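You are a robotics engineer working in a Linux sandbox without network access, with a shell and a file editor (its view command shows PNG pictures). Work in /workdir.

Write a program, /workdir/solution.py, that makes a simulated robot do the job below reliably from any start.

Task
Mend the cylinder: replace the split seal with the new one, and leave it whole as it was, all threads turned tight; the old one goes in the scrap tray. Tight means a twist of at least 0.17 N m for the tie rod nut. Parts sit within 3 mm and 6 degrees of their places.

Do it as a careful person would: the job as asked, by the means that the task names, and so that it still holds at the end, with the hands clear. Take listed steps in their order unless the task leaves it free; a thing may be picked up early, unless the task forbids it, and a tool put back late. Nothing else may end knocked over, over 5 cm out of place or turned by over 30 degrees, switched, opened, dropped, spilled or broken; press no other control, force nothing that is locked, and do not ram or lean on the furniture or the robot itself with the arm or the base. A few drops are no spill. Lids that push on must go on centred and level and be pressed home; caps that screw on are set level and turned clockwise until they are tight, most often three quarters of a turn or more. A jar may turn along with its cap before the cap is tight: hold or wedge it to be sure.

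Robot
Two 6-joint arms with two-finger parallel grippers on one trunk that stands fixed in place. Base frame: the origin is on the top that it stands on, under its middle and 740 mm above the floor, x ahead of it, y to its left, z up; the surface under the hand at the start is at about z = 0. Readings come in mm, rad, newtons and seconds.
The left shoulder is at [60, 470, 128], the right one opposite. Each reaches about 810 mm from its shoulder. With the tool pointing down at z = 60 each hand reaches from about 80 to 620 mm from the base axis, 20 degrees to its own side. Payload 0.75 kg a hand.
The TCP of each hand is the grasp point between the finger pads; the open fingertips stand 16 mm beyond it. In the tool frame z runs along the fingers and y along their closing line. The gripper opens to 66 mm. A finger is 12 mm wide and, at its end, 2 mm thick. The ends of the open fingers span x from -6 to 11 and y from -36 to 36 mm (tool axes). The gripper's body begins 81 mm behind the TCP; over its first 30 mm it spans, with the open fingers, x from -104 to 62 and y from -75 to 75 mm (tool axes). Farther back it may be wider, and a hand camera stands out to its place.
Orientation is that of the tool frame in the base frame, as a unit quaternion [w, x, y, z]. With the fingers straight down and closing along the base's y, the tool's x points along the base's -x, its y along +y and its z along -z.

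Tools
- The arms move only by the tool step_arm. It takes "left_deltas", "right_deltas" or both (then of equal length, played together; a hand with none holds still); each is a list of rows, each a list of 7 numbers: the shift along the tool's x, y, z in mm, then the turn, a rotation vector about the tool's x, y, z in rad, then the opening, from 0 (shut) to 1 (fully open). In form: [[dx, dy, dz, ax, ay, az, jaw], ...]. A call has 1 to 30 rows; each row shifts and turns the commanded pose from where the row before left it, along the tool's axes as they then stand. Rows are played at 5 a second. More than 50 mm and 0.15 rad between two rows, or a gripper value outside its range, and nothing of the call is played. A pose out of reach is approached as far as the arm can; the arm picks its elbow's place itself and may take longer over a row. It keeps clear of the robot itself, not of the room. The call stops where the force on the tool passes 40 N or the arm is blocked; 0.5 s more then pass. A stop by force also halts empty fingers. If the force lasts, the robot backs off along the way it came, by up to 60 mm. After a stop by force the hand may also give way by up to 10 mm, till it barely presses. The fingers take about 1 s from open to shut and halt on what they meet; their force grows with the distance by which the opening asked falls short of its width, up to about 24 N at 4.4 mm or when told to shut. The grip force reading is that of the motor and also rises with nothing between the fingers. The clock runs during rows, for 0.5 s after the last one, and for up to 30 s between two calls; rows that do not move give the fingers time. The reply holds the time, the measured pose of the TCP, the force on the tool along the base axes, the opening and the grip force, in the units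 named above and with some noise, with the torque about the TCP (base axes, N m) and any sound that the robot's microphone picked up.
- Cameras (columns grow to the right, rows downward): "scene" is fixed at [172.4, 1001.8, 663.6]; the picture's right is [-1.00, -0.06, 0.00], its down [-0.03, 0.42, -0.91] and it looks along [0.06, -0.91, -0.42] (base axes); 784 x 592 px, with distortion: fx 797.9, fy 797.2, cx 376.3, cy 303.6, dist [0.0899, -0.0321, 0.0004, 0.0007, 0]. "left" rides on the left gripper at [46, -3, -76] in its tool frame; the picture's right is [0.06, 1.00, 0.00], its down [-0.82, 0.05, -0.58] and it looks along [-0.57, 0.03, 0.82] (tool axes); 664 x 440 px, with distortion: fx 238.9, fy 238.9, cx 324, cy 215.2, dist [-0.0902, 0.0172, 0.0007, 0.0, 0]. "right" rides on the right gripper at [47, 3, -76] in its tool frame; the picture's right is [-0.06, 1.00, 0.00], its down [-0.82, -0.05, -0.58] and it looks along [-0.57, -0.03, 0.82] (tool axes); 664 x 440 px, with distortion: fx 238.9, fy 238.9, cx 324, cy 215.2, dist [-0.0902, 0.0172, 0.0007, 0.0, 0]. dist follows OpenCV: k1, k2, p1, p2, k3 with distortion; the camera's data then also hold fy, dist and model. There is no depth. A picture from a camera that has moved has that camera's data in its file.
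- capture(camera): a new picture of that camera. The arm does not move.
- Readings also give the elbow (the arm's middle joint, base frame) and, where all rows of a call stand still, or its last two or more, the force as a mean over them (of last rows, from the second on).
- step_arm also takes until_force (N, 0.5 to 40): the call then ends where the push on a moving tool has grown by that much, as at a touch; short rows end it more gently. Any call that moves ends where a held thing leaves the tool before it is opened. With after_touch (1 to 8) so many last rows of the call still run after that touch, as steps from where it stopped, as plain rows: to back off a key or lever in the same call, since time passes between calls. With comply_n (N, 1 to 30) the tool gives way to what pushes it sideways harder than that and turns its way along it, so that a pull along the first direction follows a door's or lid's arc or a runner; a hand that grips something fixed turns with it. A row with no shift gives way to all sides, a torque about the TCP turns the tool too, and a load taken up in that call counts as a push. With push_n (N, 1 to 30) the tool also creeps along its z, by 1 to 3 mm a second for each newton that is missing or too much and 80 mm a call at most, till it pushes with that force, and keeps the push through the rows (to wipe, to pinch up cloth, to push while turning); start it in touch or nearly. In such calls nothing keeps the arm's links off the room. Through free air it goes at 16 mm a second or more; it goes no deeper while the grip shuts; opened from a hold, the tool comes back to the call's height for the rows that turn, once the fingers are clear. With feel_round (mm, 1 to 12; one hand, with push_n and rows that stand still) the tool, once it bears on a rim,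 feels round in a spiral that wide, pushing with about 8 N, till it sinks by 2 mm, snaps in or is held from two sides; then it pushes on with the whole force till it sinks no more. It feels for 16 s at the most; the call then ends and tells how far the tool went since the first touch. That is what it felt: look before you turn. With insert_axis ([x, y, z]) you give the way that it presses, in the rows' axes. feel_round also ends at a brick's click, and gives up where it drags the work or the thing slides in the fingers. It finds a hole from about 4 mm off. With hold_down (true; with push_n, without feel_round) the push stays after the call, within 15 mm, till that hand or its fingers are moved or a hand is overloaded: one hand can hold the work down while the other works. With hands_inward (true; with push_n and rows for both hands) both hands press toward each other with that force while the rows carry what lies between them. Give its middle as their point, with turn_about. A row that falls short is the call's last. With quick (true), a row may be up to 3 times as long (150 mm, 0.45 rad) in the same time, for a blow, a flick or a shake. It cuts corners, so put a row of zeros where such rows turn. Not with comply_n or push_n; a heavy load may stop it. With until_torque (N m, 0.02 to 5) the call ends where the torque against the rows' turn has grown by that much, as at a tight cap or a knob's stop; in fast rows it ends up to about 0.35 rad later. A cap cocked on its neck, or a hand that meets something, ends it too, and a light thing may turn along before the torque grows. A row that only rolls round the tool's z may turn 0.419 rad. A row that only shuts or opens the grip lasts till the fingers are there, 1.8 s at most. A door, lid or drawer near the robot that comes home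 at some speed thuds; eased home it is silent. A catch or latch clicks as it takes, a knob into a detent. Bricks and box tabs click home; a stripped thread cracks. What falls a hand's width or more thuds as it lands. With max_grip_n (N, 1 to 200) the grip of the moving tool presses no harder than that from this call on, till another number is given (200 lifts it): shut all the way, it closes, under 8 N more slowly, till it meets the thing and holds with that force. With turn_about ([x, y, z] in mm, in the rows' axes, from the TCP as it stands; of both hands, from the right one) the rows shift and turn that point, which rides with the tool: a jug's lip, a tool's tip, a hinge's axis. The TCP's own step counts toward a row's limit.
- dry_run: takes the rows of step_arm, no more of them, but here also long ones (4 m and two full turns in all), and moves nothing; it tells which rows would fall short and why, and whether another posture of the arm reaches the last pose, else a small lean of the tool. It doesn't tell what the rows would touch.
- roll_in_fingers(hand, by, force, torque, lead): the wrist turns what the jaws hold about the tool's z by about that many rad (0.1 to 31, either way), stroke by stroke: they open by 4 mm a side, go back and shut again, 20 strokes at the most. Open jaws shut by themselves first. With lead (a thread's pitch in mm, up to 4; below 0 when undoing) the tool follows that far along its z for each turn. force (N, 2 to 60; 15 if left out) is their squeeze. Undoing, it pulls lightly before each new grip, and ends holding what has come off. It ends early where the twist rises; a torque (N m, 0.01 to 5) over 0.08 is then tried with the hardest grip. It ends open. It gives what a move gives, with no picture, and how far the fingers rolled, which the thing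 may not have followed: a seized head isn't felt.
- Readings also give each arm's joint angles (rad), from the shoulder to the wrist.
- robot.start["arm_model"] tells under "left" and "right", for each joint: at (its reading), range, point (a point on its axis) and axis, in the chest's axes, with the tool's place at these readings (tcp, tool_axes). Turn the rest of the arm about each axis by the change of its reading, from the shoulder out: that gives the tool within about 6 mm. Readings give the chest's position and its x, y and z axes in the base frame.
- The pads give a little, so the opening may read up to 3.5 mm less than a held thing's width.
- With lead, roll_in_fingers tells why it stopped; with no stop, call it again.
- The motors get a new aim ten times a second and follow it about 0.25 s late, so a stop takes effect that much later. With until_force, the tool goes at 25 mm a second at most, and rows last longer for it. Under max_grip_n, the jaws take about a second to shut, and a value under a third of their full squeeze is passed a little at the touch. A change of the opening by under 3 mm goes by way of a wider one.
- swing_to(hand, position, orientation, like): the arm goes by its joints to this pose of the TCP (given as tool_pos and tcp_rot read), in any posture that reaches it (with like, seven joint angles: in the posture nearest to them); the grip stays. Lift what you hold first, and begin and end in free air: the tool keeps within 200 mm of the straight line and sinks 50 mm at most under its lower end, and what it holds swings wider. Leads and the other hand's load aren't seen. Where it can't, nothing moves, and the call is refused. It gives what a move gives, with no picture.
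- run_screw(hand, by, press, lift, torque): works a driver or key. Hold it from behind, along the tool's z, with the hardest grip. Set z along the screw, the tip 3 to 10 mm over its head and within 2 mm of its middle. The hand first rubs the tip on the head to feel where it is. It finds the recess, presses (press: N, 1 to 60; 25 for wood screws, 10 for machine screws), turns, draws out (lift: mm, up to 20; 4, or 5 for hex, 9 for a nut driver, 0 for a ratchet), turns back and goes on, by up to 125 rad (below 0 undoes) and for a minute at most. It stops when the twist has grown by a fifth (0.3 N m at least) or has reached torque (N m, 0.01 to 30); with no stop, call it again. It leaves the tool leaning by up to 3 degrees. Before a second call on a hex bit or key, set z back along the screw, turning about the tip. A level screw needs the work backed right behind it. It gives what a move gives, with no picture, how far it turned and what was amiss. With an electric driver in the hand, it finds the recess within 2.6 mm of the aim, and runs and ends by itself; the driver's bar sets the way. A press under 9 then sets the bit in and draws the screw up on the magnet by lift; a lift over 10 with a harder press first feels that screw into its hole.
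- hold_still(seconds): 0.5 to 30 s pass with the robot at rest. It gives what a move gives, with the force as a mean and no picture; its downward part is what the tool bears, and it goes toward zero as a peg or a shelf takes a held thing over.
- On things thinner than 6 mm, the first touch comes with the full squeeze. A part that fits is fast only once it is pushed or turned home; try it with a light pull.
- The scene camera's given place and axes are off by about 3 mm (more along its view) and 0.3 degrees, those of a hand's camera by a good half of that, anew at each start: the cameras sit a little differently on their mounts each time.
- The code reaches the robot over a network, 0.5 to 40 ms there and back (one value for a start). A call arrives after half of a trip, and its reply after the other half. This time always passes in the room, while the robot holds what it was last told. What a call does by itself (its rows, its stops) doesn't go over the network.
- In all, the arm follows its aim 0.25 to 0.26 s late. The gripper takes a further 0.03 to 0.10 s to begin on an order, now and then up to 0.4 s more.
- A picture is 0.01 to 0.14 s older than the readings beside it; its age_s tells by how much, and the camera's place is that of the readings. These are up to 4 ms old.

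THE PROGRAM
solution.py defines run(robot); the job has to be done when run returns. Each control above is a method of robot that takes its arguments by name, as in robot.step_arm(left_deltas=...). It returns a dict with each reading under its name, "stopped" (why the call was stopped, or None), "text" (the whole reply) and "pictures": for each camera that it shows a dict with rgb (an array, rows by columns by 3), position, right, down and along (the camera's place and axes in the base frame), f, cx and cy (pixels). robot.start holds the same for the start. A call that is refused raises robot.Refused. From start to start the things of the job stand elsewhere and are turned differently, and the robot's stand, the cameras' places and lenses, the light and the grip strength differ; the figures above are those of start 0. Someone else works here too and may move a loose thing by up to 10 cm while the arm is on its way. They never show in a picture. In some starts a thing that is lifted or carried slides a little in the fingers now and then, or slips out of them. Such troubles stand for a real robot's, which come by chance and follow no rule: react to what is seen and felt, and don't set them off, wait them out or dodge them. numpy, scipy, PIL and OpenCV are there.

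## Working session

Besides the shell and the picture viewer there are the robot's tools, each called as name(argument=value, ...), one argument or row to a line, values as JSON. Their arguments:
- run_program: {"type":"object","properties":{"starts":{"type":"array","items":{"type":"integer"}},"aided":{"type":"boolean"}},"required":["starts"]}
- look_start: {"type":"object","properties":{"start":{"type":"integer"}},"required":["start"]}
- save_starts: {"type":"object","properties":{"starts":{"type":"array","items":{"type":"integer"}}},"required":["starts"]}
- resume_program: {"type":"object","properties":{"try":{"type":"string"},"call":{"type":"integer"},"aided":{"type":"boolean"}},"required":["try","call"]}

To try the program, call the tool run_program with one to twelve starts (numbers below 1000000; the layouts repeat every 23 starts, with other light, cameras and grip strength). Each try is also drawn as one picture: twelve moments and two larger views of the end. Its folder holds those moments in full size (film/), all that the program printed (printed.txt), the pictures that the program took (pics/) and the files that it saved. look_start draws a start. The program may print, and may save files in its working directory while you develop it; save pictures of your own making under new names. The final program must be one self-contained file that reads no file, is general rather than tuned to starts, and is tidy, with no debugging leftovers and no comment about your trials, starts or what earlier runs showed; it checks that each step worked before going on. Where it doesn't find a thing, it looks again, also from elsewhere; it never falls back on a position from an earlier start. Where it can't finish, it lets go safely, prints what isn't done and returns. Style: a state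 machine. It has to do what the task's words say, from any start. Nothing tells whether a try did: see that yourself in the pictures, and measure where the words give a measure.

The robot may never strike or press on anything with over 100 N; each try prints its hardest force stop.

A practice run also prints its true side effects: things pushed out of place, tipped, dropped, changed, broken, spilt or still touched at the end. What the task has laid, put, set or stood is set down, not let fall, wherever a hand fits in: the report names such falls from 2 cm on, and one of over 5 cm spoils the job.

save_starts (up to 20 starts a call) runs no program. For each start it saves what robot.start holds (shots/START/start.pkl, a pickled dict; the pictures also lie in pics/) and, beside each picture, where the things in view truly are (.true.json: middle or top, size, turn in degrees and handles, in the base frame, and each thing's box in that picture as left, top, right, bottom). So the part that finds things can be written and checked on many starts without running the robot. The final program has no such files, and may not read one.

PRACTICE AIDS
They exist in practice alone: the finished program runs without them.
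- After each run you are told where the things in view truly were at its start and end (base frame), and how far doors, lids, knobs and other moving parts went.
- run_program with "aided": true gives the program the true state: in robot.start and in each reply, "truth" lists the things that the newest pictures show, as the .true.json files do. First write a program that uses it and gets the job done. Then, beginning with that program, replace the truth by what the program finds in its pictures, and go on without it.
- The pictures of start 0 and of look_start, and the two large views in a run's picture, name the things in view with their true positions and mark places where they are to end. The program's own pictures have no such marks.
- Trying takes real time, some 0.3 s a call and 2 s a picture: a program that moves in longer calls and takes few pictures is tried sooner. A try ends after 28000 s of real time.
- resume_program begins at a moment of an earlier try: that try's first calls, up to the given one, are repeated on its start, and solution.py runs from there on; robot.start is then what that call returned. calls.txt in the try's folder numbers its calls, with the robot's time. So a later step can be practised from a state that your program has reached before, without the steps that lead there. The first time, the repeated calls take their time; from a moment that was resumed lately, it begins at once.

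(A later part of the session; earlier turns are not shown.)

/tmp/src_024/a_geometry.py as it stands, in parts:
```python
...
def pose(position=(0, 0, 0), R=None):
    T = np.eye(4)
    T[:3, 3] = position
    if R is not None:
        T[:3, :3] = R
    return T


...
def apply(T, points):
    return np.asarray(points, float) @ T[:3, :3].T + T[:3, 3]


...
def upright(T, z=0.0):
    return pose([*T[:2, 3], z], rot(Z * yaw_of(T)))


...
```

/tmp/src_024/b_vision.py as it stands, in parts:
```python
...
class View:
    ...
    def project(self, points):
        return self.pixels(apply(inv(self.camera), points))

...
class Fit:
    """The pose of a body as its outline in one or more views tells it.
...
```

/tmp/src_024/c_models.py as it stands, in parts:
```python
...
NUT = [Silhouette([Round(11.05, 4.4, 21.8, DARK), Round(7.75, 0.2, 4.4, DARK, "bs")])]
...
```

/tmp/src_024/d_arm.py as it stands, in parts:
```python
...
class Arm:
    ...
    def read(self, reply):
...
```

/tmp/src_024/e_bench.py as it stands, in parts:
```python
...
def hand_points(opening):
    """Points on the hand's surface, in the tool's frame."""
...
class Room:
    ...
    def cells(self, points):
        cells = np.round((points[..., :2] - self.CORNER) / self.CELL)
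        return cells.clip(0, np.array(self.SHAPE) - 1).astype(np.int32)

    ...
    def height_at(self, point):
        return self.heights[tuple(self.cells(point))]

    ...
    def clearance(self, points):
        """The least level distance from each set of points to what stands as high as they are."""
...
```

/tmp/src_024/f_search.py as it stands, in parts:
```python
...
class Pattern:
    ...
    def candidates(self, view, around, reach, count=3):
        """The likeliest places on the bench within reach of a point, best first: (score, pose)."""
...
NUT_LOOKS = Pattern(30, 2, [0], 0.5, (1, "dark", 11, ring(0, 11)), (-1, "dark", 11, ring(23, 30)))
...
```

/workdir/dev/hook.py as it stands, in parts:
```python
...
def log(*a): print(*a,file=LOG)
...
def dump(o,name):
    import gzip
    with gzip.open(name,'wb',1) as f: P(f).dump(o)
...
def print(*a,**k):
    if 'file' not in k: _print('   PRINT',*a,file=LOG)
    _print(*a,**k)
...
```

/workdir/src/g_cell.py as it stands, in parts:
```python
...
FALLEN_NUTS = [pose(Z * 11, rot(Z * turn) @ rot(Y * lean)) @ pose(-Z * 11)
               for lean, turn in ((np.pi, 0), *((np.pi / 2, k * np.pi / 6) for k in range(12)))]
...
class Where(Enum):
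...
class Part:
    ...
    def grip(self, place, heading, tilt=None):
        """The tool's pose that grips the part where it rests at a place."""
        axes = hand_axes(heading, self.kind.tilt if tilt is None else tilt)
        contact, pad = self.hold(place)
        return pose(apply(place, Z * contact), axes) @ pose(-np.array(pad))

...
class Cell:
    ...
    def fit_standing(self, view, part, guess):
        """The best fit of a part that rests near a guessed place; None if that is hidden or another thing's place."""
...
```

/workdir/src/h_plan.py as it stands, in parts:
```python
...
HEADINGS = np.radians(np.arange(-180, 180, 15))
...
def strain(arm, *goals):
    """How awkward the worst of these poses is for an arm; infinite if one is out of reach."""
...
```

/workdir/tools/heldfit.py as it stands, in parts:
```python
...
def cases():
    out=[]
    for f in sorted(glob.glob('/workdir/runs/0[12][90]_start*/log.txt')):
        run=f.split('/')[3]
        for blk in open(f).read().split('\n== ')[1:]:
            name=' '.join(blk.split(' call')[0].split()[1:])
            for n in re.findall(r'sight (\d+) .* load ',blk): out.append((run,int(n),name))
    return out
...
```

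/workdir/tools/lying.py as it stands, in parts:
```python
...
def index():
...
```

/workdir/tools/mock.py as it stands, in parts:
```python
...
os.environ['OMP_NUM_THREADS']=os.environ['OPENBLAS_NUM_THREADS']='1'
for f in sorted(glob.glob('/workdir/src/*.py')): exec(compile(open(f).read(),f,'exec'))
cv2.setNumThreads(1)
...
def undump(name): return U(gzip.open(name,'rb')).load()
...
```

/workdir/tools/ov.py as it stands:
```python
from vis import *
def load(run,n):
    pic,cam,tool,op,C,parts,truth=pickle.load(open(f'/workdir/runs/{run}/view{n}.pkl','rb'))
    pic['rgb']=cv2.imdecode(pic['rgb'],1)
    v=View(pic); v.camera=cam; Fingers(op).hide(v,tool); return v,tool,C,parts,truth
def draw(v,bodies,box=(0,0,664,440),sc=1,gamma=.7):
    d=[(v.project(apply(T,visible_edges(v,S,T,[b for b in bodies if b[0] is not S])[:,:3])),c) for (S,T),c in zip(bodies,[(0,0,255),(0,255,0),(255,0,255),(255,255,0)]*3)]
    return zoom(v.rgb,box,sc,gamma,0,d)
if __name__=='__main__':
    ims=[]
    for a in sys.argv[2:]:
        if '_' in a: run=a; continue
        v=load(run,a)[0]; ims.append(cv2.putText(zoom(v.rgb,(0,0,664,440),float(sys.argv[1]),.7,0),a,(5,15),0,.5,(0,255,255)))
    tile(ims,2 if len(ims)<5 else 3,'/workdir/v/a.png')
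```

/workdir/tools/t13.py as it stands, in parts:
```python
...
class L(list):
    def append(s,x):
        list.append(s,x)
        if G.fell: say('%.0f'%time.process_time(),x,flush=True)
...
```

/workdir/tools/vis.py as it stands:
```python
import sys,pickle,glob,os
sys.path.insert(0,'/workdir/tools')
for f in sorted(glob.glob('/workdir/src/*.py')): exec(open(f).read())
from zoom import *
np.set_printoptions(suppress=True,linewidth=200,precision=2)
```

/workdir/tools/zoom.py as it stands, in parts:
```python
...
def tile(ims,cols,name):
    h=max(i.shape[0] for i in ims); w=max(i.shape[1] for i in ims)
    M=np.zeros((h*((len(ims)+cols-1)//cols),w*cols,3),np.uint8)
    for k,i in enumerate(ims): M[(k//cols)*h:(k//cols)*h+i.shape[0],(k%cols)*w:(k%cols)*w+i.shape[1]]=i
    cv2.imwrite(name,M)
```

View /workdir/v/a.png

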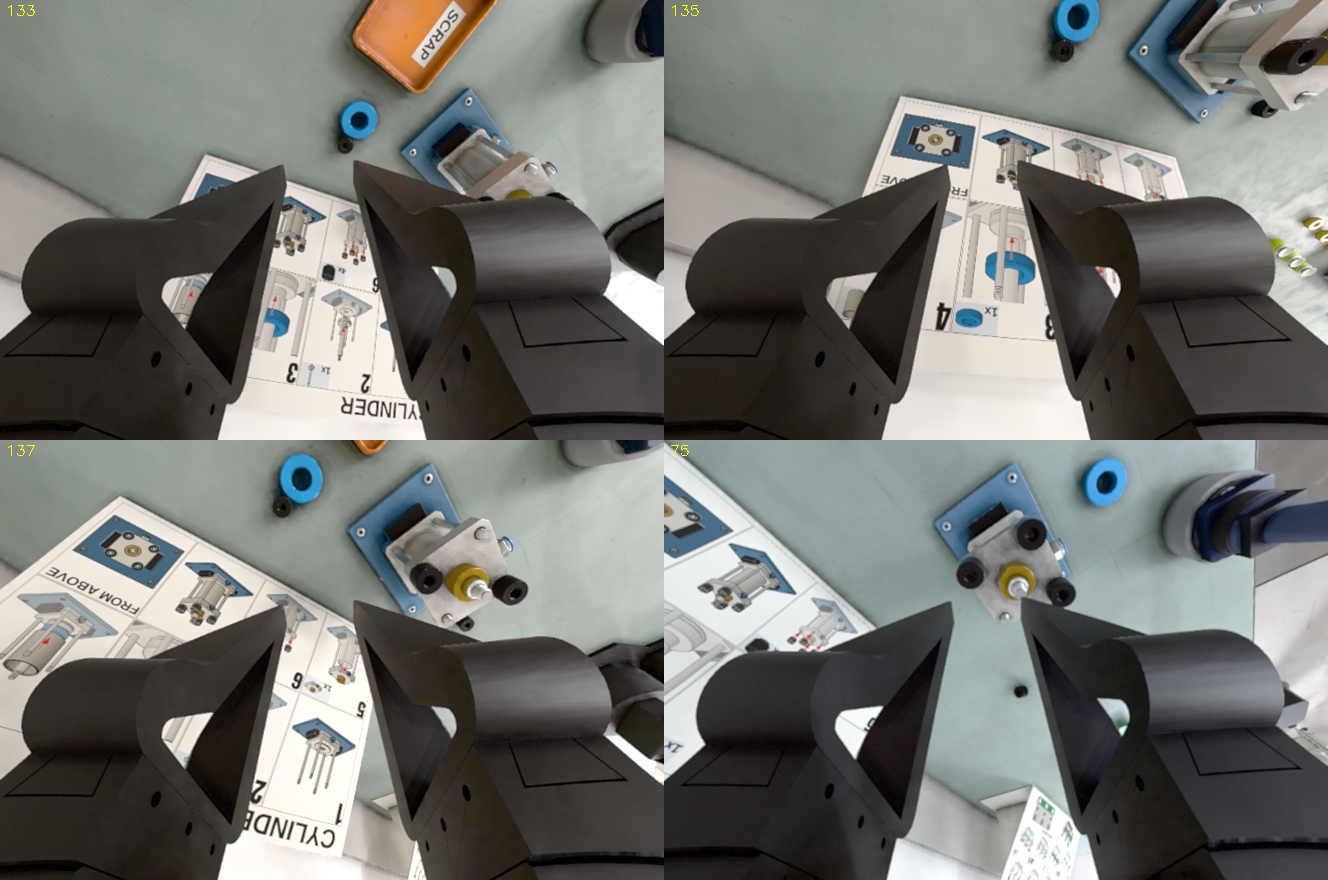

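```bash
cd /workdir/tools && cat zoom.py && cat > /tmp/t3.py <<'EOF'
import sys; sys.path.insert(0,'/workdir/tools')
from ov import *
ims=[]
for n in (133,135,137):
    v,tool,C,parts,truth=load('025_start96',n)
    t=[x for x in truth if 'nut' in x['name'] and x['foot_top_z'][0]<20]
    print([(x['centre'],x['tilt']) for x in t])
    for sc,pl in NUT_LOOKS.candidates(v,np.array([362,-174]),450,5): print('  cand',round(sc,2),pl[:2,3])
    T=pose([347+3.9,-152+1.8,0])
    f=Fit([v],NUT,T,[5,5,2.5,.015,.015,.001],search=14); f2=Fit([v],NUT,T,[5,5,2.5,.015,.015,.001],search=0)
    print(f.support,f.count,f.pose[:3,3],f2.support,f2.pose[:3,3])
    u,w=v.project(T[:3,3]+[0,0,11]).astype(int)
    ims.append(draw(v,[(NUT,f.pose)],(u-25,max(w-25,0),u+25,w+25),8))
tile(ims,3,'/workdir/v/a.png')
EOF
python3 /tmp/t3.py
```

```text
import cv2, numpy as np
def zoom(rgb,box,sc,gamma=1.0,grid=10,draw=None):
    l,t,r,b=box
    im=(255*(rgb[t:b,l:r]/255.)**gamma).astype(np.uint8)
    im=cv2.resize(im,None,fx=sc,fy=sc,interpolation=cv2.INTER_CUBIC)[:,:,::-1].copy()
    f=lambda u,v:(int(round(((u-l)+.5)*sc-.5)),int(round(((v-t)+.5)*sc-.5)))
    if grid:
        for u in range((l//grid+1)*grid,r,grid):
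            cv2.line(im,f(u,t),f(u,t+1.5),(0,255,255),1)
            if u%(2*grid)==0: cv2.putText(im,str(u),(f(u,t)[0]-12,22),0,.4,(0,255,255))
            for v in range((t//grid+1)*grid,b,grid): cv2.circle(im,f(u,v),1,(0,255,255),-1)
        for v in range((t//grid+1)*grid,b,grid):
            if v%(2*grid)==0: cv2.putText(im,str(v),(0,f(l,v)[1]+4),0,.4,(0,255,255))
    for pts,col in (draw or []):
        for u,v in pts:
            if np.isfinite(u+v) and abs(u)<5000 and abs(v)<5000: cv2.circle(im,f(u,v),1,col,-1)
    return im
def tile(ims,cols,name):
    h=max(i.shape[0] for i in ims); w=max(i.shape[1] for i in ims)
    M=np.zeros((h*((len(ims)+cols-1)//cols),w*cols,3),np.uint8)
    for k,i in enumerate(ims): M[(k//cols)*h:(k//cols)*h+i.shape[0],(k%cols)*w:(k%cols)*w+i.shape[1]]=i
    cv2.imwrite(name,M)
[([235.0, 141.0, 11.0], 0), ([347.0, -152.0, 11.0], 0)]
  cand 0.98 [572.  12.]
  cand 0.93 [ 354. -150.]
  cand 0.79 [230. -34.]
  cand 0.78 [252. -34.]
  cand 0.62 [ 52. -30.]
0.7142857142857143 21 [ 351.48 -150.52    0.02] 0.7142857142857143 [ 351.48 -150.52    0.02]
[([235.0, 141.0, 11.0], 0), ([347.0, -152.0, 11.0], 0), ([278.0, 480.0, 7.0], 0), ([278.0, 545.0, 7.0], 0), ([278.0, 610.0, 7.0], 0)]
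  cand 0.95 [ 354. -154.]
  cand 0.9 [242. 138.]
  cand 0.78 [184. 118.]
  cand 0.74 [242. -34.]
  cand 0.68 [206.  94.]
0.47619047619047616 21 [ 352.13 -150.5    -0.11] 0.47619047619047616 [ 352.15 -150.49   -0.11]
[([235.0, 141.0, 11.0], 0), ([347.0, -152.0, 11.0], 0)]
  cand 0.95 [ 352. -150.]
  cand 0.93 [610. 200.]
  cand 0.86 [152. 144.]
  cand 0.81 [254.  44.]
  cand 0.76 [230. -40.]
0.5714285714285714 21 [ 351.7  -149.66   -0.02] 0.5714285714285714 [ 351.7  -149.66   -0.02]
```

View /workdir/v/a.png

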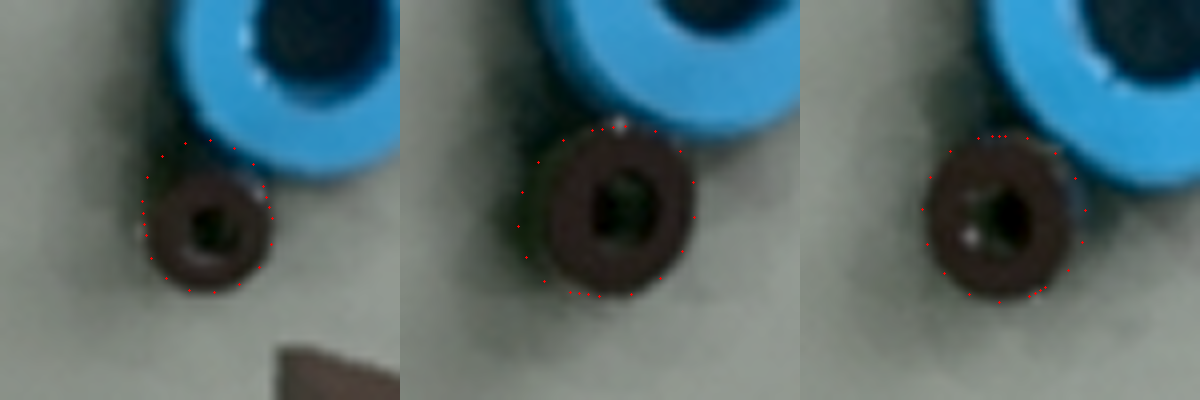

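```bash
cd /workdir/tools && cat > cands.py <<'EOF'
"""Collects nut candidates (true and false) in saved search views."""
import sys,re
from mock import *
import ov
for f in sorted(glob.glob('/workdir/src/*.py')): exec(compile(open(f).read(),f,'exec'))
import mock
from builtins import print
def views(run):
    st=None; out=[]
    for l in open(f'/workdir/runs/{run}/log.txt'):
        if l.startswith('=='): st=l.split(); n0=int(st[st.index('call')+1])
        m=re.match(r'  sight (\d+)',l)
        if m and st and st[1]=='SEARCH': out.append((n0,int(m.group(1))))
    return out
rows=[]
runs=[os.path.basename(r) for r in sorted(glob.glob('/workdir/runs/02[1-5]_*'))][int(sys.argv[1])::2]
for run in runs:
    vs=views(run); seen=[]
    for n0,n in vs:
        try: v,tool,C,parts,truth=ov.load(run,n)
        except Exception: continue
        key=tuple((tool[:3,3]/40).round())+(sum(p[1]=='MOUNTED' for p in parts),)
        if key in seen: continue
        seen.append(key)
        try: job,_=undump(f'/workdir/runs/{run}/state{n0}.pkl')
        except Exception as e: print(run,e); continue
        c=job.cell; sh=getattr(c,'shift',np.zeros(3)); nut=mock.Part('x',mock.NUT_KIND,c.cylinder); nut.where=mock.Where.LOST; nut.pose=upright(tool)@FALLEN_NUTS[0]
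        for p in c.parts:
            if p.kind is mock.NUT_KIND and p.where is mock.Where.ON_BENCH: p.where=mock.Where.LOST
        true=[np.array(t['centre'][:2])-sh[:2] for t in truth if 'tie' in t['name'] and 'nut' in t['name'] and t['foot_top_z'][0]<40]
        cs=NUT_LOOKS.candidates(v,tool[:2,3],450,8)
        for score,pl in cs:
            if score<.5: continue
            f=c.fit_standing(v,nut,pl)
            ok=any(np.linalg.norm(t-pl[:2,3])<16 for t in true)
            mid=apply(f.pose,Z*11) if f else pl[:3,3]
            rows.append((run,n,ok,score,f.support if f else -1,f.count if f else 0,np.linalg.norm(mid-v.camera[:3,3]),c.fixtures.height_at(mid),mid,np.linalg.norm(mid[:2]-pl[:2,3])))
    print(run,len(vs),len(seen),len(rows),flush=True)
pickle.dump(rows,open(f'/tmp/cands{sys.argv[1]}.pkl','wb'))
EOF
python3 - <<'EOF'
import pickle
t=pickle.load(open('/workdir/runs/025_start96/view133.pkl','rb'))[-1]
print([x['name'] for x in t])
EOF
(python3 cands.py 0 > /tmp/c0.txt 2>&1 &) ; (python3 cands.py 1 > /tmp/c1.txt 2>&1 &) ; sleep 100; tail -n 5 /tmp/c0.txt /tmp/c1.txt
```

```text
['piston rod', 'new seal', 'cylinder barrel', 'cylinder head', 'tie rod nut', 'tie rod nut', 'tie rod nut', 'tie rod nut', 'scrap tray', 'scrap tray', 'leaflet', 'bellows cup', 'yellow-capped suction cup']
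==> /tmp/c0.txt <==
024_start72 0 0 72
024_start75 1 1 78
024_start77 5 5 114
024_start79 1 1 122
025_start100 11 1 130

==> /tmp/c1.txt <==
024_start69 0 0 105
024_start71 0 0 105
024_start73 0 0 105
024_start76 0 0 105
024_start78 0 0 105
```

```bash
cd /workdir && for a in "99 359" "100 338" "101 638" "92 400"; do set -- $a; echo "## $1"; awk -v n=$2 '/DROP/{d=$0} /== SEARCH/{split($0,a,"call "); if (a[2]+0>=n-8 && !s){s=1; print d}} s&&c<14{print; c++}' runs/025_start$1/log.txt | cut -c1-230; done
```

```text
## 99
#### DROP 359 split seal off from [ -1.   0. 108.] truth [([242.0, -99.0], [49.0, 79.0], -106.0, 16)] cyl [ 243. -100.]
== SEARCH split seal call 364 t 707.3 cpu 169
  travel r 364 365 [ 215.6 -153.3  270. ] heading 64 q [1.07, -0.03, 1.44, 0.06, 1.74, 0.06] miss [-0.9 -2.1  4.4]
  sight 366 r 0.87/460 fix [ 0.1  0.  -0.3  0.1 -0.   0.1] at [ 214.8 -155.4  274. ]
  mounted split seal 82 82 5 13 0.65/81 True rise 3.8 [-0.8  1.7  3.8 -0.4 -0.2 -0. ] [([241.0, -99.0], [48.0, 78.0], -106.0, 16)] [([243.0, -100.0], [22.0, 174.0], -90.0, 0)]
== GRIP split seal call 366 t 713.5 cpu 170
  travel r 367 368 [213.  -70.1 205. ] heading -45 q [1.48, 0.6, 1.05, -0.74, 2.11, 2.17] miss [-2.7  2.5  0.4]
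  sight 369 r 0.79/151 fix [ 0.3 -0.1 -0.1  0.   0.   0.1] at [210.7 -67.7 205.3]
  sight 371 r 0.65/426 fix [-0.2  0.1 -0.1 -0.1  0.  -0. ] at [226.1 -84.8 140.9]
  sight 373 r 0.68/637 fix [0.  0.3 0.3 0.1 0.1 0. ] at [237.5 -94.6  92.3]
  mounted split seal 0.41/155 False rise 3.8 [-0.7  0.5  6.8  0.3 -0.9 -0. ] [([241.0, -99.0], [48.0, 78.0], -106.0, 16)] [([243.0, -100.0], [22.0, 174.0], -90.0, 0)]
   PRINT Setback: the split seal is not seen on the cylinder.
   FAILED -> RECOVER
== RECOVER split seal call 373 t 726.6 cpu 173
  move 376 z 205.0 miss [ 0.1  0.2 -0.6 -0.1 -0.1 -0.2] F [ 0.1 -1.8 -7.3]
## 100
#### DROP 338 split seal off from [ -1.   2. 135.] truth [([244.0, -98.0], [48.0, 80.0], -95.0, 16)] cyl [ 243. -100.]
== SEARCH split seal call 343 t 662.3 cpu 151
  travel r 343 344 [ 214.4 -151.2  270. ] heading 63 q [1.11, -0.02, 1.44, 0.02, 1.71, -0.01] miss [-0.1 -3.2  3.6]
  sight 345 r 0.90/463 fix [-0.  -0.  -0.3  0.  -0.   0. ] at [ 214.3 -154.4  273.3]
  mounted split seal 60 60 7 12 0.74/81 True rise 15.6 [ 0.5  0.5 15.6 -0.1  0.1  0. ] [([244.0, -98.0], [47.0, 79.0], -95.0, 16)] [([243.0, -100.0], [22.0, 174.0], -90.0, 0)]
== GRIP split seal call 345 t 668.4 cpu 152
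  travel r 346 347 [213.  -70.1 205. ] heading -45 q [1.5, 0.61, 1.04, -0.79, 2.09, 2.06] miss [-1.3  1.6  0.2]
  sight 348 r 0.70/164 fix [ 0.   0.1  0.1  0.1 -0.1  0.1] at [211.7 -68.4 205.2]
  sight 350 r 0.63/410 fix [-0.  -0.  -0.  -0.1 -0.  -0.1] at [224.9 -83.4 149.3]
  sight 352 r 0.63/577 fix [ 0.4 -0.  -0.   0.1  0.2 -0. ] at [238.  -94.8 104. ]
  mounted split seal 0.14/156 False rise 15.6 [ 0.4  0.4 13.5 -0.   0.   0. ] [([244.0, -98.0], [47.0, 79.0], -95.0, 16)] [([243.0, -100.0], [22.0, 174.0], -90.0, 0)]
   PRINT Setback: the split seal is not seen on the cylinder.
   FAILED -> RECOVER
== RECOVER split seal call 352 t 682.1 cpu 155
  move 355 z 205.0 miss [-0.3 -0.8 -2.9 -0.  -0.1 -0.1] F [ 0.9 -0.1 -5.6]
## 101
#### DROP 638 split seal off from [ -1.   4. 140.] truth [([244.0, -98.0], [49.0, 79.0], -96.0, 17)] cyl [ 243. -100.]
== SEARCH split seal call 643 t 1285.3 cpu 381
  travel r 643 644 [ 215.4 -149.5  270. ] heading 63 q [1.13, -0.01, 1.43, -0.02, 1.71, 0.06] miss [-0.2 -2.1  3.7]
  sight 645 r 0.86/463 fix [ 0.1 -0.2 -0.2  0.1 -0.   0. ] at [ 215.3 -151.8  273.5]
  mounted split seal 65 65 8 12 0.71/80 True rise 14.7 [-0.2  0.7 14.7 -0.1 -0.   0. ] [([243.0, -98.0], [49.0, 77.0], -96.0, 16)] [([243.0, -100.0], [22.0, 174.0], -90.0, 0)]
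== GRIP split seal call 645 t 1291.4 cpu 382
  travel r 646 647 [213.1 -70.  205. ] heading -45 q [1.51, 0.61, 1.04, -0.82, 2.09, 2.14] miss [-1.2  1.  -0.4]
  sight 648 r 0.67/177 fix [-0.2  0.1 -0.   0.   0.1  0. ] at [211.8 -68.9 204.6]
  sight 650 r 0.62/397 fix [ 0.3  0.1 -0.2  0.  -0.  -0.1] at [228.  -82.6 152. ]
  sight 652 r 0.59/632 fix [0.1 0.  0.2 0.1 0.1 0.1] at [238.1 -96.2 102.3]
  mounted split seal 0.15/157 False rise 14.7 [ 0.3  0.2 14.2  0.  -0.   0. ] [([243.0, -98.0], [49.0, 77.0], -96.0, 16)] [([243.0, -100.0], [22.0, 174.0], -90.0, 0)]
   PRINT Setback: the split seal is not seen on the cylinder.
   FAILED -> RECOVER
== RECOVER split seal call 652 t 1305.2 cpu 385
  move 655 z 205.0 miss [-2.5  1.3 -3.3 -0.4  0.3  0.4] F [-0.8 -1.5 -7.1]
## 92
#### DROP 398 new seal on from [-140.  -58.  192.] truth [([176.0, -83.0], [-2.0, 29.0], -126.0, 17)] cyl [243.   0.]
== SEARCH new seal call 403 t 770.1 cpu 187
  travel r 403 404 [  96.  -117.9  270. ] heading 84 q [1.45, 0.02, 1.42, -0.03, 1.77, -0.1] miss [ 0.9  2.  -0.6]
  sight 405 r 0.85/201 fix [-0.1 -0.1  0.2 -0.  -0.   0. ] at [  96.8 -116.   269.6]
  standing new seal True 0.61/85 [177.6 -82.3   1.6  -0.1   0. ] [([176.0, -83.0], [-2.0, 29.0], -126.0, 17)] None
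== FETCH new seal call 405 t 774.9 cpu 188
  travel r 406 407 [171.2 -86.   73.3] heading 30 q [1.65, 0.17, 2.26, -1.47, 0.88, 2.17] miss [-0.   1.2 -2.2]
  sight 408 r 0.67/542 fix [-0.1 -0.7  0.4  0.1 -0.2  0.2] at [171.  -85.6  71.5]
  standing new seal False 0.35/200 0.16/174 0.36/212 [177.6 -82.3   1.6  -0.1   0. ] [([176.0, -83.0], [-2.0, 29.0], -126.0, 17)] None
   PRINT Setback: the new seal is not as it was last seen.
   FAILED -> CHOOSE
== SEARCH new seal call 408 t 784.9 cpu 190
  travel r 408 409 [ 159.7 -139.6  270. ] heading 73 q [1.26, -0.02, 1.47, -0.03, 1.75, -0.09] miss [-1.   0.4 -1.2]
  sight 410 r 0.80/427 fix [ 0.1  0.   0.   0.   0.1 -0. ] at [ 158.8 -139.2  268.8]
  standing new seal True 0.76/85 [175.4 -81.2   1.3  -0.1   0. ] [([176.0, -83.0], [-2.0, 29.0], -126.0, 17)] None
```

```bash
cd /workdir && grep -H "#### DROP" runs/025_*/log.txt | sed 's/runs.025_//; s/.log.txt:#### DROP//' | sort -k3,4 | cut -c1-170; tail -n 2 /tmp/c0.txt /tmp/c1.txt
```

```text
start101 319 barrel off from [ -1.  -0. 196.] truth [([243.0, -100.0], [34.0, 114.0], -88.0, 0)] cyl [ 243. -100.]
start101 350 barrel off from [ 108. -114.  184.] truth [([-265.0, 99.0], [-713.0, -623.0], -152.0, 98)] cyl [ 243. -100.]
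start95 355 barrel off from [ 65.  69. 190.] truth [([257.0, 13.0], [63.0, 145.0], -73.0, 1)] cyl [243.   0.]
start96 304 barrel off from [ -2.   1. 178.] truth [([243.0, 0.0], [34.0, 114.0], -88.0, 0)] cyl [243.   0.]
start96 339 barrel off from [ -3.   0. 202.] truth [([243.0, 0.0], [34.0, 114.0], -90.0, 0)] cyl [243.   0.]
start97 356 barrel off from [-0.  0. 85.] truth [([243.0, -100.0], [34.0, 114.0], -87.0, 0)] cyl [ 243. -100.]
start97 385 barrel off from [  1.  -0. 100.] truth [([243.0, -100.0], [34.0, 114.0], -87.0, 0)] cyl [ 243. -100.]
start99 292 barrel off from [-123.   -0.  191.] truth [([-1828.0, -484.0], [-746.0, -678.0], 119.0, 90)] cyl [ 243. -100.]
start94 508 barrel on from [ 124. -139.  166.] truth [([145.0, -178.0], [-5.0, 60.0], -171.0, 90)] cyl [ 243. -100.]
start96 549 barrel on from [-48.   2. 198.] truth [([151.0, -73.0], [-10.0, 66.0], -143.0, 90)] cyl [243.   0.]
start98 468 barrel on from [ 101. -338.  114.] truth [([327.0, -477.0], [0.0, 80.0], 179.0, 0)] cyl [ 243. -100.]
start98 489 barrel on from [ 118. -231.  150.] truth [([369.0, -425.0], [0.0, 80.0], -174.0, 0)] cyl [ 243. -100.]
start95 67 first nut off from [ -1. 147.  40.] truth [([244.0, 147.0], [0.0, 22.0], -84.0, 0)] cyl [243.   0.]
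start96 250 fourth nut off from [ 137. -161.  142.] truth [([366.0, -134.0], [0.0, 22.0], -66.0, 0)] cyl [243.   0.]
start97 239 fourth nut off from [ -62. -128.  162.] truth [([189.0, -220.0], [0.0, 22.0], 157.0, 0)] cyl [ 243. -100.]
start101 262 head off from [  0.  -1. 178.] truth [([237.0, -100.0], [110.0, 149.0], -90.0, 0)] cyl [ 243. -100.]
start101 291 head off from [ 154. -162.  195.] truth [([373.0, -188.0], [0.0, 39.0], -96.0, 0)] cyl [ 243. -100.]
start92 295 head off from [-127.  164.  161.] truth [([95.0, 57.0], [0.0, 39.0], -53.0, 0)] cyl [243.   0.]
start93 255 head off from [ 72. -41. 206.] truth [([237.0, -100.0], [110.0, 149.0], -90.0, 0)] cyl [ 243. -100.]
start94 258 head off from [ 44. -33. 221.] truth [([237.0, -101.0], [138.0, 178.0], -95.0, 0)] cyl [ 243. -100.]
start94 294 head off from [ 103. -100.  222.] truth [([428.0, -201.0], [0.0, 39.0], -140.0, 0)] cyl [ 243. -100.]
start95 259 head off from [ -1.   0. 165.] truth [([237.0, 0.0], [110.0, 149.0], -90.0, 0)] cyl [243.   0.]
start95 288 head off from [ -1.  -1. 264.] truth [([237.0, 0.0], [110.0, 149.0], -89.0, 0)] cyl [243.   0.]
start97 269 head off from [ 153. -193.  188.] truth [([318.0, -276.0], [0.0, 39.0], 39.0, 180)] cyl [ 243. -100.]
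start98 271 head off from [  98. -101.  197.] truth [([415.0, -51.0], [-14.0, 62.0], -22.0, 144)] cyl [ 243. -100.]
start92 376 new seal on from [-126.  -66.   87.] truth [([106.0, -58.0], [0.0, 14.0], -125.0, 0)] cyl [243.   0.]
start92 398 new seal on from [-140.  -58.  192.] truth [([176.0, -83.0], [-2.0, 29.0], -126.0, 17)] cyl [243.   0.]
start94 418 new seal on from [-31.  64. 209.] truth [([188.0, 12.0], [0.0, 14.0], 109.0, 0)] cyl [ 243. -100.]
start94 444 new seal on from [-55. 113.  43.] truth [([189.0, 12.0], [0.0, 14.0], 108.0, 0)] cyl [ 243. -100.]
start96 453 new seal on from [  67. -158.  158.] truth [([310.0, -158.0], [0.0, 14.0], -177.0, 0)] cyl [243.   0.]
start96 481 new seal on from [  65. -157.  190.] truth [([315.0, -155.0], [0.0, 14.0], 180.0, 0)] cyl [243.   0.]
start97 515 new seal on from [ 161. -138.  181.] truth [([391.0, -162.0], [0.0, 14.0], -124.0, 0)] cyl [ 243. -100.]
start98 376 new seal on from [-168.  -34.  245.] truth [([68.0, -142.0], [0.0, 14.0], 177.0, 0)] cyl [ 243. -100.]
start98 405 new seal on from [-175.  -42.  149.] truth [([69.0, -142.0], [0.0, 14.0], 175.0, 0)] cyl [ 243. -100.]
start92 125 second nut off from [ -8. -35. 207.] truth [([271.0, -28.0], [132.0, 154.0], -90.0, 0)] cyl [243.   0.]
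start96 126 second nut off from [ 119. -174.  177.] truth [([347.0, -152.0], [0.0, 22.0], -79.0, 0)] cyl [243.   0.]
start97 125 second nut off from [  69. -131.  100.] truth [([318.0, -228.0], [0.0, 22.0], 156.0, 0)] cyl [ 243. -100.]
start98 121 second nut off from [  39. -107.  180.] truth [([343.0, -311.0], [0.0, 22.0], -99.0, 0)] cyl [ 243. -100.]
start100 312 split seal off from [ -2.   1. 164.] truth [([243.0, -99.0], [51.0, 65.0], -92.0, 0)] cyl [ 243. -100.]
start100 338 split seal off from [ -1.   2. 135.] truth [([244.0, -98.0], [48.0, 80.0], -95.0, 16)] cyl [ 243. -100.]
start101 609 split seal off from [ -1.   1. 147.] truth [([243.0, -100.0], [51.0, 65.0], -94.0, 0)] cyl [ 243. -100.]
start101 638 split seal off from [ -1.   4. 140.] truth [([244.0, -98.0], [49.0, 79.0], -96.0, 17)] cyl [ 243. -100.]
start94 353 split seal off from [  31. -120.  203.] truth [([315.0, -334.0], [0.0, 14.0], -52.0, 180)] cyl [ 243. -100.]
start94 376 split seal on from [  72. -234.   85.] truth [([318.0, -335.0], [0.0, 14.0], -55.0, 180)] cyl [ 243. -100.]
start97 439 split seal off from [ -4.   3. 144.] truth [([243.0, -100.0], [51.0, 65.0], -99.0, 0)] cyl [ 243. -100.]
start97 463 split seal off from [-1.  1. 94.] truth [([243.0, -100.0], [51.0, 65.0], -99.0, 0)] cyl [ 243. -100.]
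start99 332 split seal off from [ 10. -23. 208.] truth [([243.0, -100.0], [50.0, 64.0], -107.0, 0)] cyl [ 243. -100.]
start99 359 split seal off from [ -1.   0. 108.] truth [([242.0, -99.0], [49.0, 79.0], -106.0, 16)] cyl [ 243. -100.]
start92 209 third nut off from [ 32.  87. 190.] truth [([262.0, 74.0], [10.0, 32.0], -60.0, 0)] cyl [243.   0.]
start96 190 third nut off from [-81. 145.  85.] truth [([159.0, 142.0], [0.0, 22.0], 159.0, 0)] cyl [243.   0.]
==> /tmp/c0.txt <==
025_start100 11 1 130
025_start92 14 6 174

==> /tmp/c1.txt <==
024_start78 0 0 105
024_start80 3 3 123
```

```bash
cd /workdir && cat > /tmp/t2.py <<'EOF'
import sys; sys.path.insert(0,'/workdir/tools')
from mock import *
import mock
job,state=undump('/workdir/runs/025_start97/state522.pkl')
c=job.cell; part=job.new_seal
room=c.room(part)
i,j=room.cells(part.pose[:3,3]); say(room.heights[i-2:i+14,j-12:j+13:4])
for tilt in (-.6,-.3,0,.5,.97):
    say(tilt,[(int(np.degrees(h)),int(room.clearance(apply(part.grip(part.pose,h,tilt),hand_points(62)))),round(strain(c.arms[1],part.grip(part.pose,h,tilt)),1)) for h in HEADINGS if room.clearance(apply(part.grip(part.pose,h,tilt),hand_points(62)))>0])
import ov
v,tool,C,parts,truth=ov.load('025_start97',522)
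say([t for t in truth if t['name'] in ('leaflet','new seal')])
EOF
python3 /tmp/t2.py; ls runs/025_start97/view52*;  tail -n 2 /tmp/c0.txt /tmp/c1.txt
```

```text
[[ 0.   0.   0.   0.   0.   0.   0. ]
 [ 0.   0.   0.   0.   0.   0.   0. ]
 [ 0.   0.   0.   0.   0.   0.   0. ]
 [ 0.   0.   0.   0.   0.   0.   0. ]
 [ 0.   0.   0.   0.   0.   0.   0. ]
 [ 0.   0.   0.   0.   0.   0.   0. ]
 [ 0.   0.   0.   0.   0.   0.   0. ]
 [ 0.   0.   0.   0.   0.   0.   0. ]
 [46.8 46.8 46.8 46.8  0.   0.   0. ]
 [53.6 53.6 53.6 53.6 46.8 46.8 46.8]
 [60.4 60.4 60.4 60.4 53.6 53.6 53.6]
 [67.2 67.2 67.2 67.2 67.2 60.4 60.4]
 [74.  74.  74.  74.  74.  67.2 67.2]
 [80.8 80.8 80.8 80.8 80.8 74.  74. ]
 [87.6 87.6 87.6 87.6 87.6 80.8 80.8]
 [94.4 94.4 94.4 94.4 94.4 87.6 87.6]]
-0.6 []
-0.3 []
0 []
0.5 []
0.97 []
[{'name': 'new seal', 'centre': [391.0, -162.0, 7.0], 'size': [49.0, 48.0, 14.0], 'yaw': -124.0, 'tilt': 0, 'foot_top_z': [0.0, 14.0]}]
runs/025_start97/view522.pkl
runs/025_start97/view527.pkl
==> /tmp/c0.txt <==
025_start100 11 1 130
025_start92 14 6 174

==> /tmp/c1.txt <==
024_start78 0 0 105
024_start80 3 3 123
```

```bash
cd /workdir && cat >> /tmp/t2.py <<'EOF'
for tilt in np.arange(-.9,1.1,.1):
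    say(round(tilt,1),[(int(round(np.degrees(h))),int(room.clearance(apply(part.grip(part.pose,h,tilt),hand_points(62)))),round(strain(c.arms[1],part.grip(part.pose,h,tilt)),1)) for h in HEADINGS if room.clearance(apply(part.grip(part.pose,h,tilt),hand_points(62)))>0])
EOF
python3 /tmp/t2.py | tail -20;  tail -n 3 /tmp/c0.txt /tmp/c1.txt; ps aux | grep cands | head
```

```text
-0.9 []
-0.8 []
-0.7 []
-0.6 []
-0.5 []
-0.4 []
-0.3 []
-0.2 []
-0.1 []
-0.0 []
0.1 []
0.2 []
0.3 []
0.4 [(0, 8, np.float64(0.5))]
0.5 []
0.6 []
0.7 []
0.8 []
0.9 []
1.0 []
==> /tmp/c0.txt <==
024_start79 1 1 122
025_start100 11 1 130
025_start92 14 6 174

==> /tmp/c1.txt <==
024_start76 0 0 105
024_start78 0 0 105
024_start80 3 3 123
agent     9308  0.0  0.0   4320  2636 ?        S    05:46   0:00 grep cands
```

```bash
cd /workdir && grep -A22 "DROP 508" runs/025_start94/log.txt | cut -c1-200 | grep "sight\|standing\|=="; grep -A22 "DROP 549" runs/025_start96/log.txt | cut -c1-200 | grep "sight\|standing\|mounted\|=="; cd tools; python3 ov.py 1 025_start94 515 517 025_start96 556 559
```

```text
== RECOVER barrel call 508 t 930.8 cpu 207
== SEARCH barrel call 513 t 935.5 cpu 207
  sight 515 r 0.90/437 fix [ 0.   0.2 -0.1  0.1  0.2 -0.1] at [ 321.4 -275.2  268.7]
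  standing barrel False 0.38/79 0.43/75 0.37/107 [ 368.4 -237.8  166.8  -39.5    0.7] [([145.0, -178.0], [-5.0, 60.0], -171.0, 90)] None
  sight 517 r 0.96/148 fix [ 0.  -0.2  0.2  0.1 -0.1 -0. ] at [ 444.8 -266.3  266.9]
  standing barrel False 0.32/103 [ 368.4 -237.8  166.8  -39.5    0.7] [([145.0, -178.0], [-5.0, 60.0], -171.0, 90)] None
  sight 519 r 0.84/502 fix [ 0.1 -0.  -0.3  0.1  0.2 -0. ] at [ 330.2 -151.4  267.8]
  standing barrel False 0.35/86 0.21/71 0.31/97 [ 368.4 -237.8  166.8  -39.5    0.7] [([145.0, -178.0], [-5.0, 60.0], -171.0, 90)] None
  sight 521 r 0.88/424 fix [-0.  -0.1  0.1  0.  -0.  -0. ] at [ 199.2 -286.7  273.8]
  standing barrel False 0.16/93 [ 368.4 -237.8  166.8  -39.5    0.7] [([145.0, -178.0], [-5.0, 60.0], -171.0, 90)] None
  sight 523 r 0.92/414 fix [ 0.2  0.2 -0.   0.   0.  -0.1] at [ 311.4 -386.4  270.5]
  standing barrel False 0.21/73 [ 368.4 -237.8  166.8  -39.5    0.7] [([145.0, -178.0], [-5.0, 60.0], -171.0, 90)] None
== RECOVER barrel call 549 t 974.7 cpu 202
== SEARCH barrel call 554 t 979.3 cpu 202
  sight 557 l 0.88/423 fix [-0.   0.1 -0.4 -0.   0.   0. ] at [180.2  55.5 261.7]
  mounted barrel 25 25 1 7 0.25/88 False rise 163.7 [-1.3 -0.8 30.1  0.6 -2.3 -0. ] [([151.0, -73.0], [-10.0, 66.0], -143.0, 90)] [([243.0, 0.0], [22.0, 174.0], -91.0, 0)]
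  standing barrel False 27 14 11 4 0.38/86 [194.9   1.4 197.7 -32.5   2.7] [([151.0, -73.0], [-10.0, 66.0], -143.0, 90)] None
  sight 559 l 0.93/311 fix [ 0.1 -0.  -0.1  0.   0.1 -0. ] at [266.5 103.  264.9]
  mounted barrel 39 39 0 24 0.52/29 True rise 29.4 [ 0.6  0.1 29.4  0.1  0.8  0. ] [([151.0, -73.0], [-10.0, 66.0], -143.0, 90)] [([243.0, 0.0], [22.0, 174.0], -91.0, 0)]
== GRIP barrel call 559 t 992.3 cpu 206
  sight 563 r 0.60/573 fix [ 0.3 -0.1 -0.2  0.   0.1  0. ] at [244.2   1.4 197.7]
  sight 565 r 0.59/585 fix [-0.3  0.1  0.1 -0.   0.  -0. ] at [244.4   1.5 164.5]
  mounted barrel 0.18/241 False rise 29.4 [ 1.4  2.  31.8  0.1  0.1  0. ] [([151.0, -73.0], [-10.0, 66.0], -143.0, 90)] [([243.0, 0.0], [22.0, 174.0], -91.0, 0)]
== RECOVER barrel call 565 t 1003.9 cpu 207Traceback (most recent call last):
  File "/workdir/tools/ov.py", line 13, in <module>
    v=load(run,a)[0]; ims.append(cv2.putText(zoom(v.rgb,(0,0,664,440),float(sys.argv[1]),.7,0),a,(5,15),0,.5,(0,255,255)))
      ~~~~^^^^^^^
  File "/workdir/tools/ov.py", line 3, in load
    pic,cam,tool,op,C,parts,truth=pickle.load(open(f'/workdir/runs/{run}/view{n}.pkl','rb'))
                                              ~~~~^^^^^^^^^^^^^^^^^^^^^^^^^^^^^^^^^^^^^^^^^
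FileNotFoundError: [Errno 2] No such file or directory: '/workdir/runs/025_start96/view556.pkl'
```

View /workdir/v/a.png

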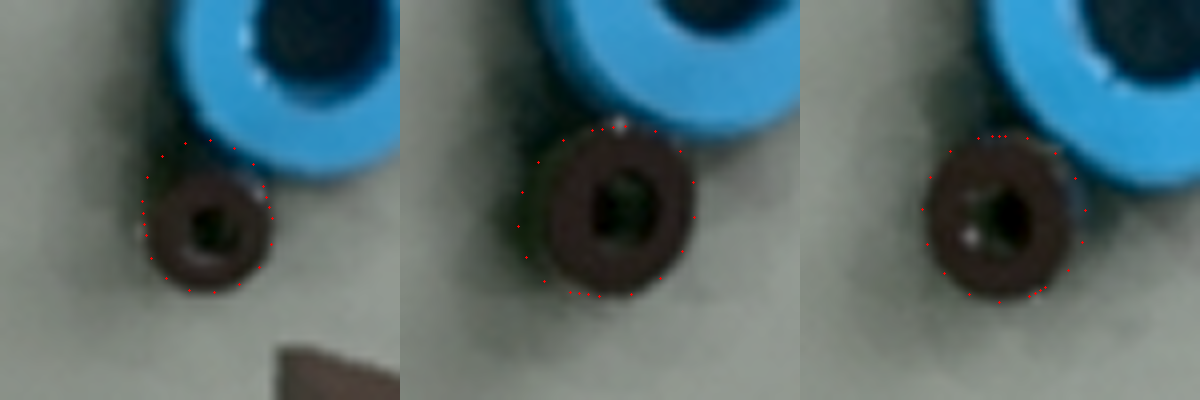

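```bash
cd /workdir/tools; python3 ov.py 1 025_start94 515 521 025_start96 557 559
```

```text
(no output)
```

View /workdir/v/a.png

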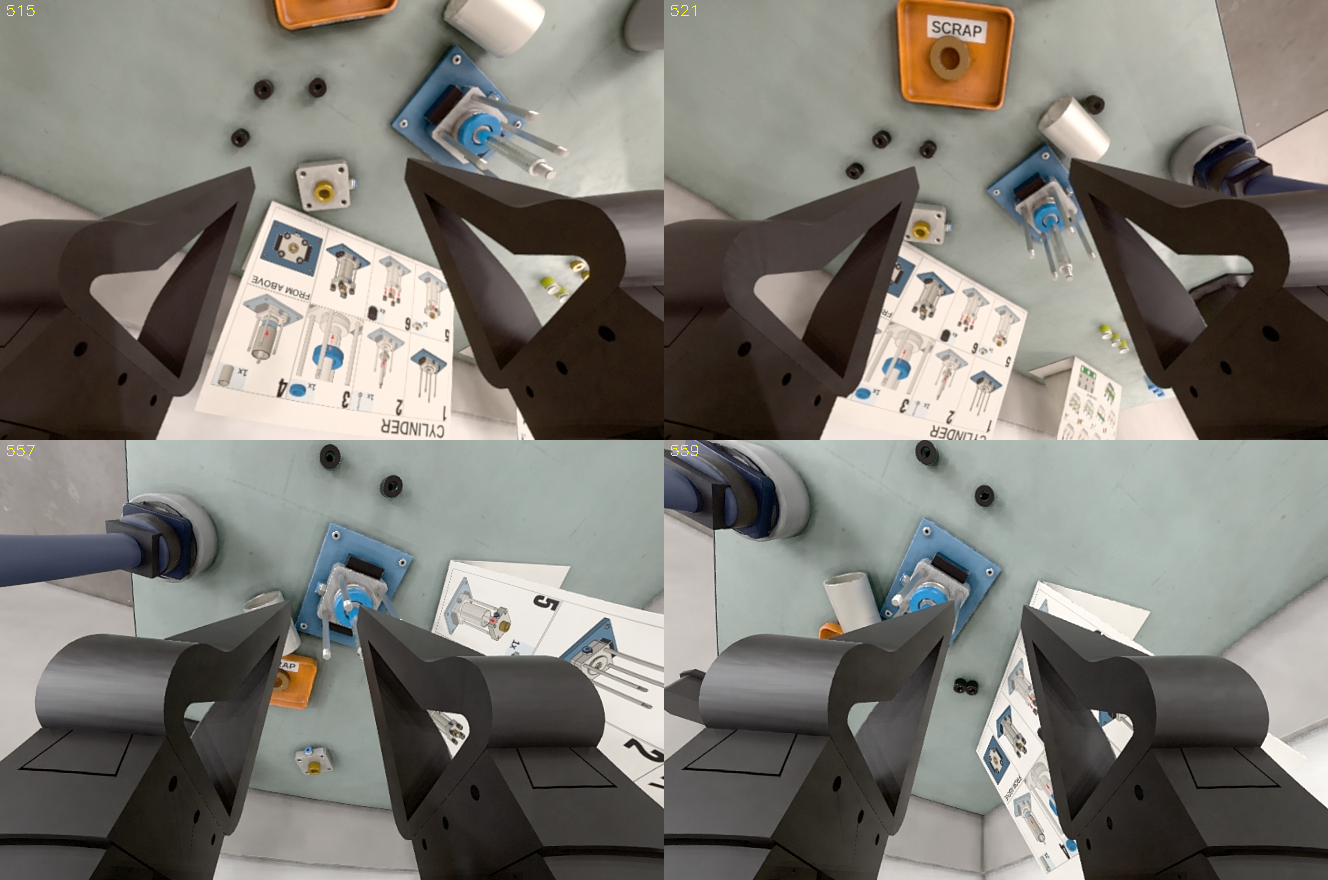

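```bash
cd /workdir; sleep 420; tail -n 2 /tmp/c0.txt /tmp/c1.txt; ps aux | grep cands.py | wc -l
```

```text
==> /tmp/c0.txt <==
025_start96 99 25 504
025_start98 139 32 735

==> /tmp/c1.txt <==
025_start97 45 21 589
025_start99 17 8 650
1
```

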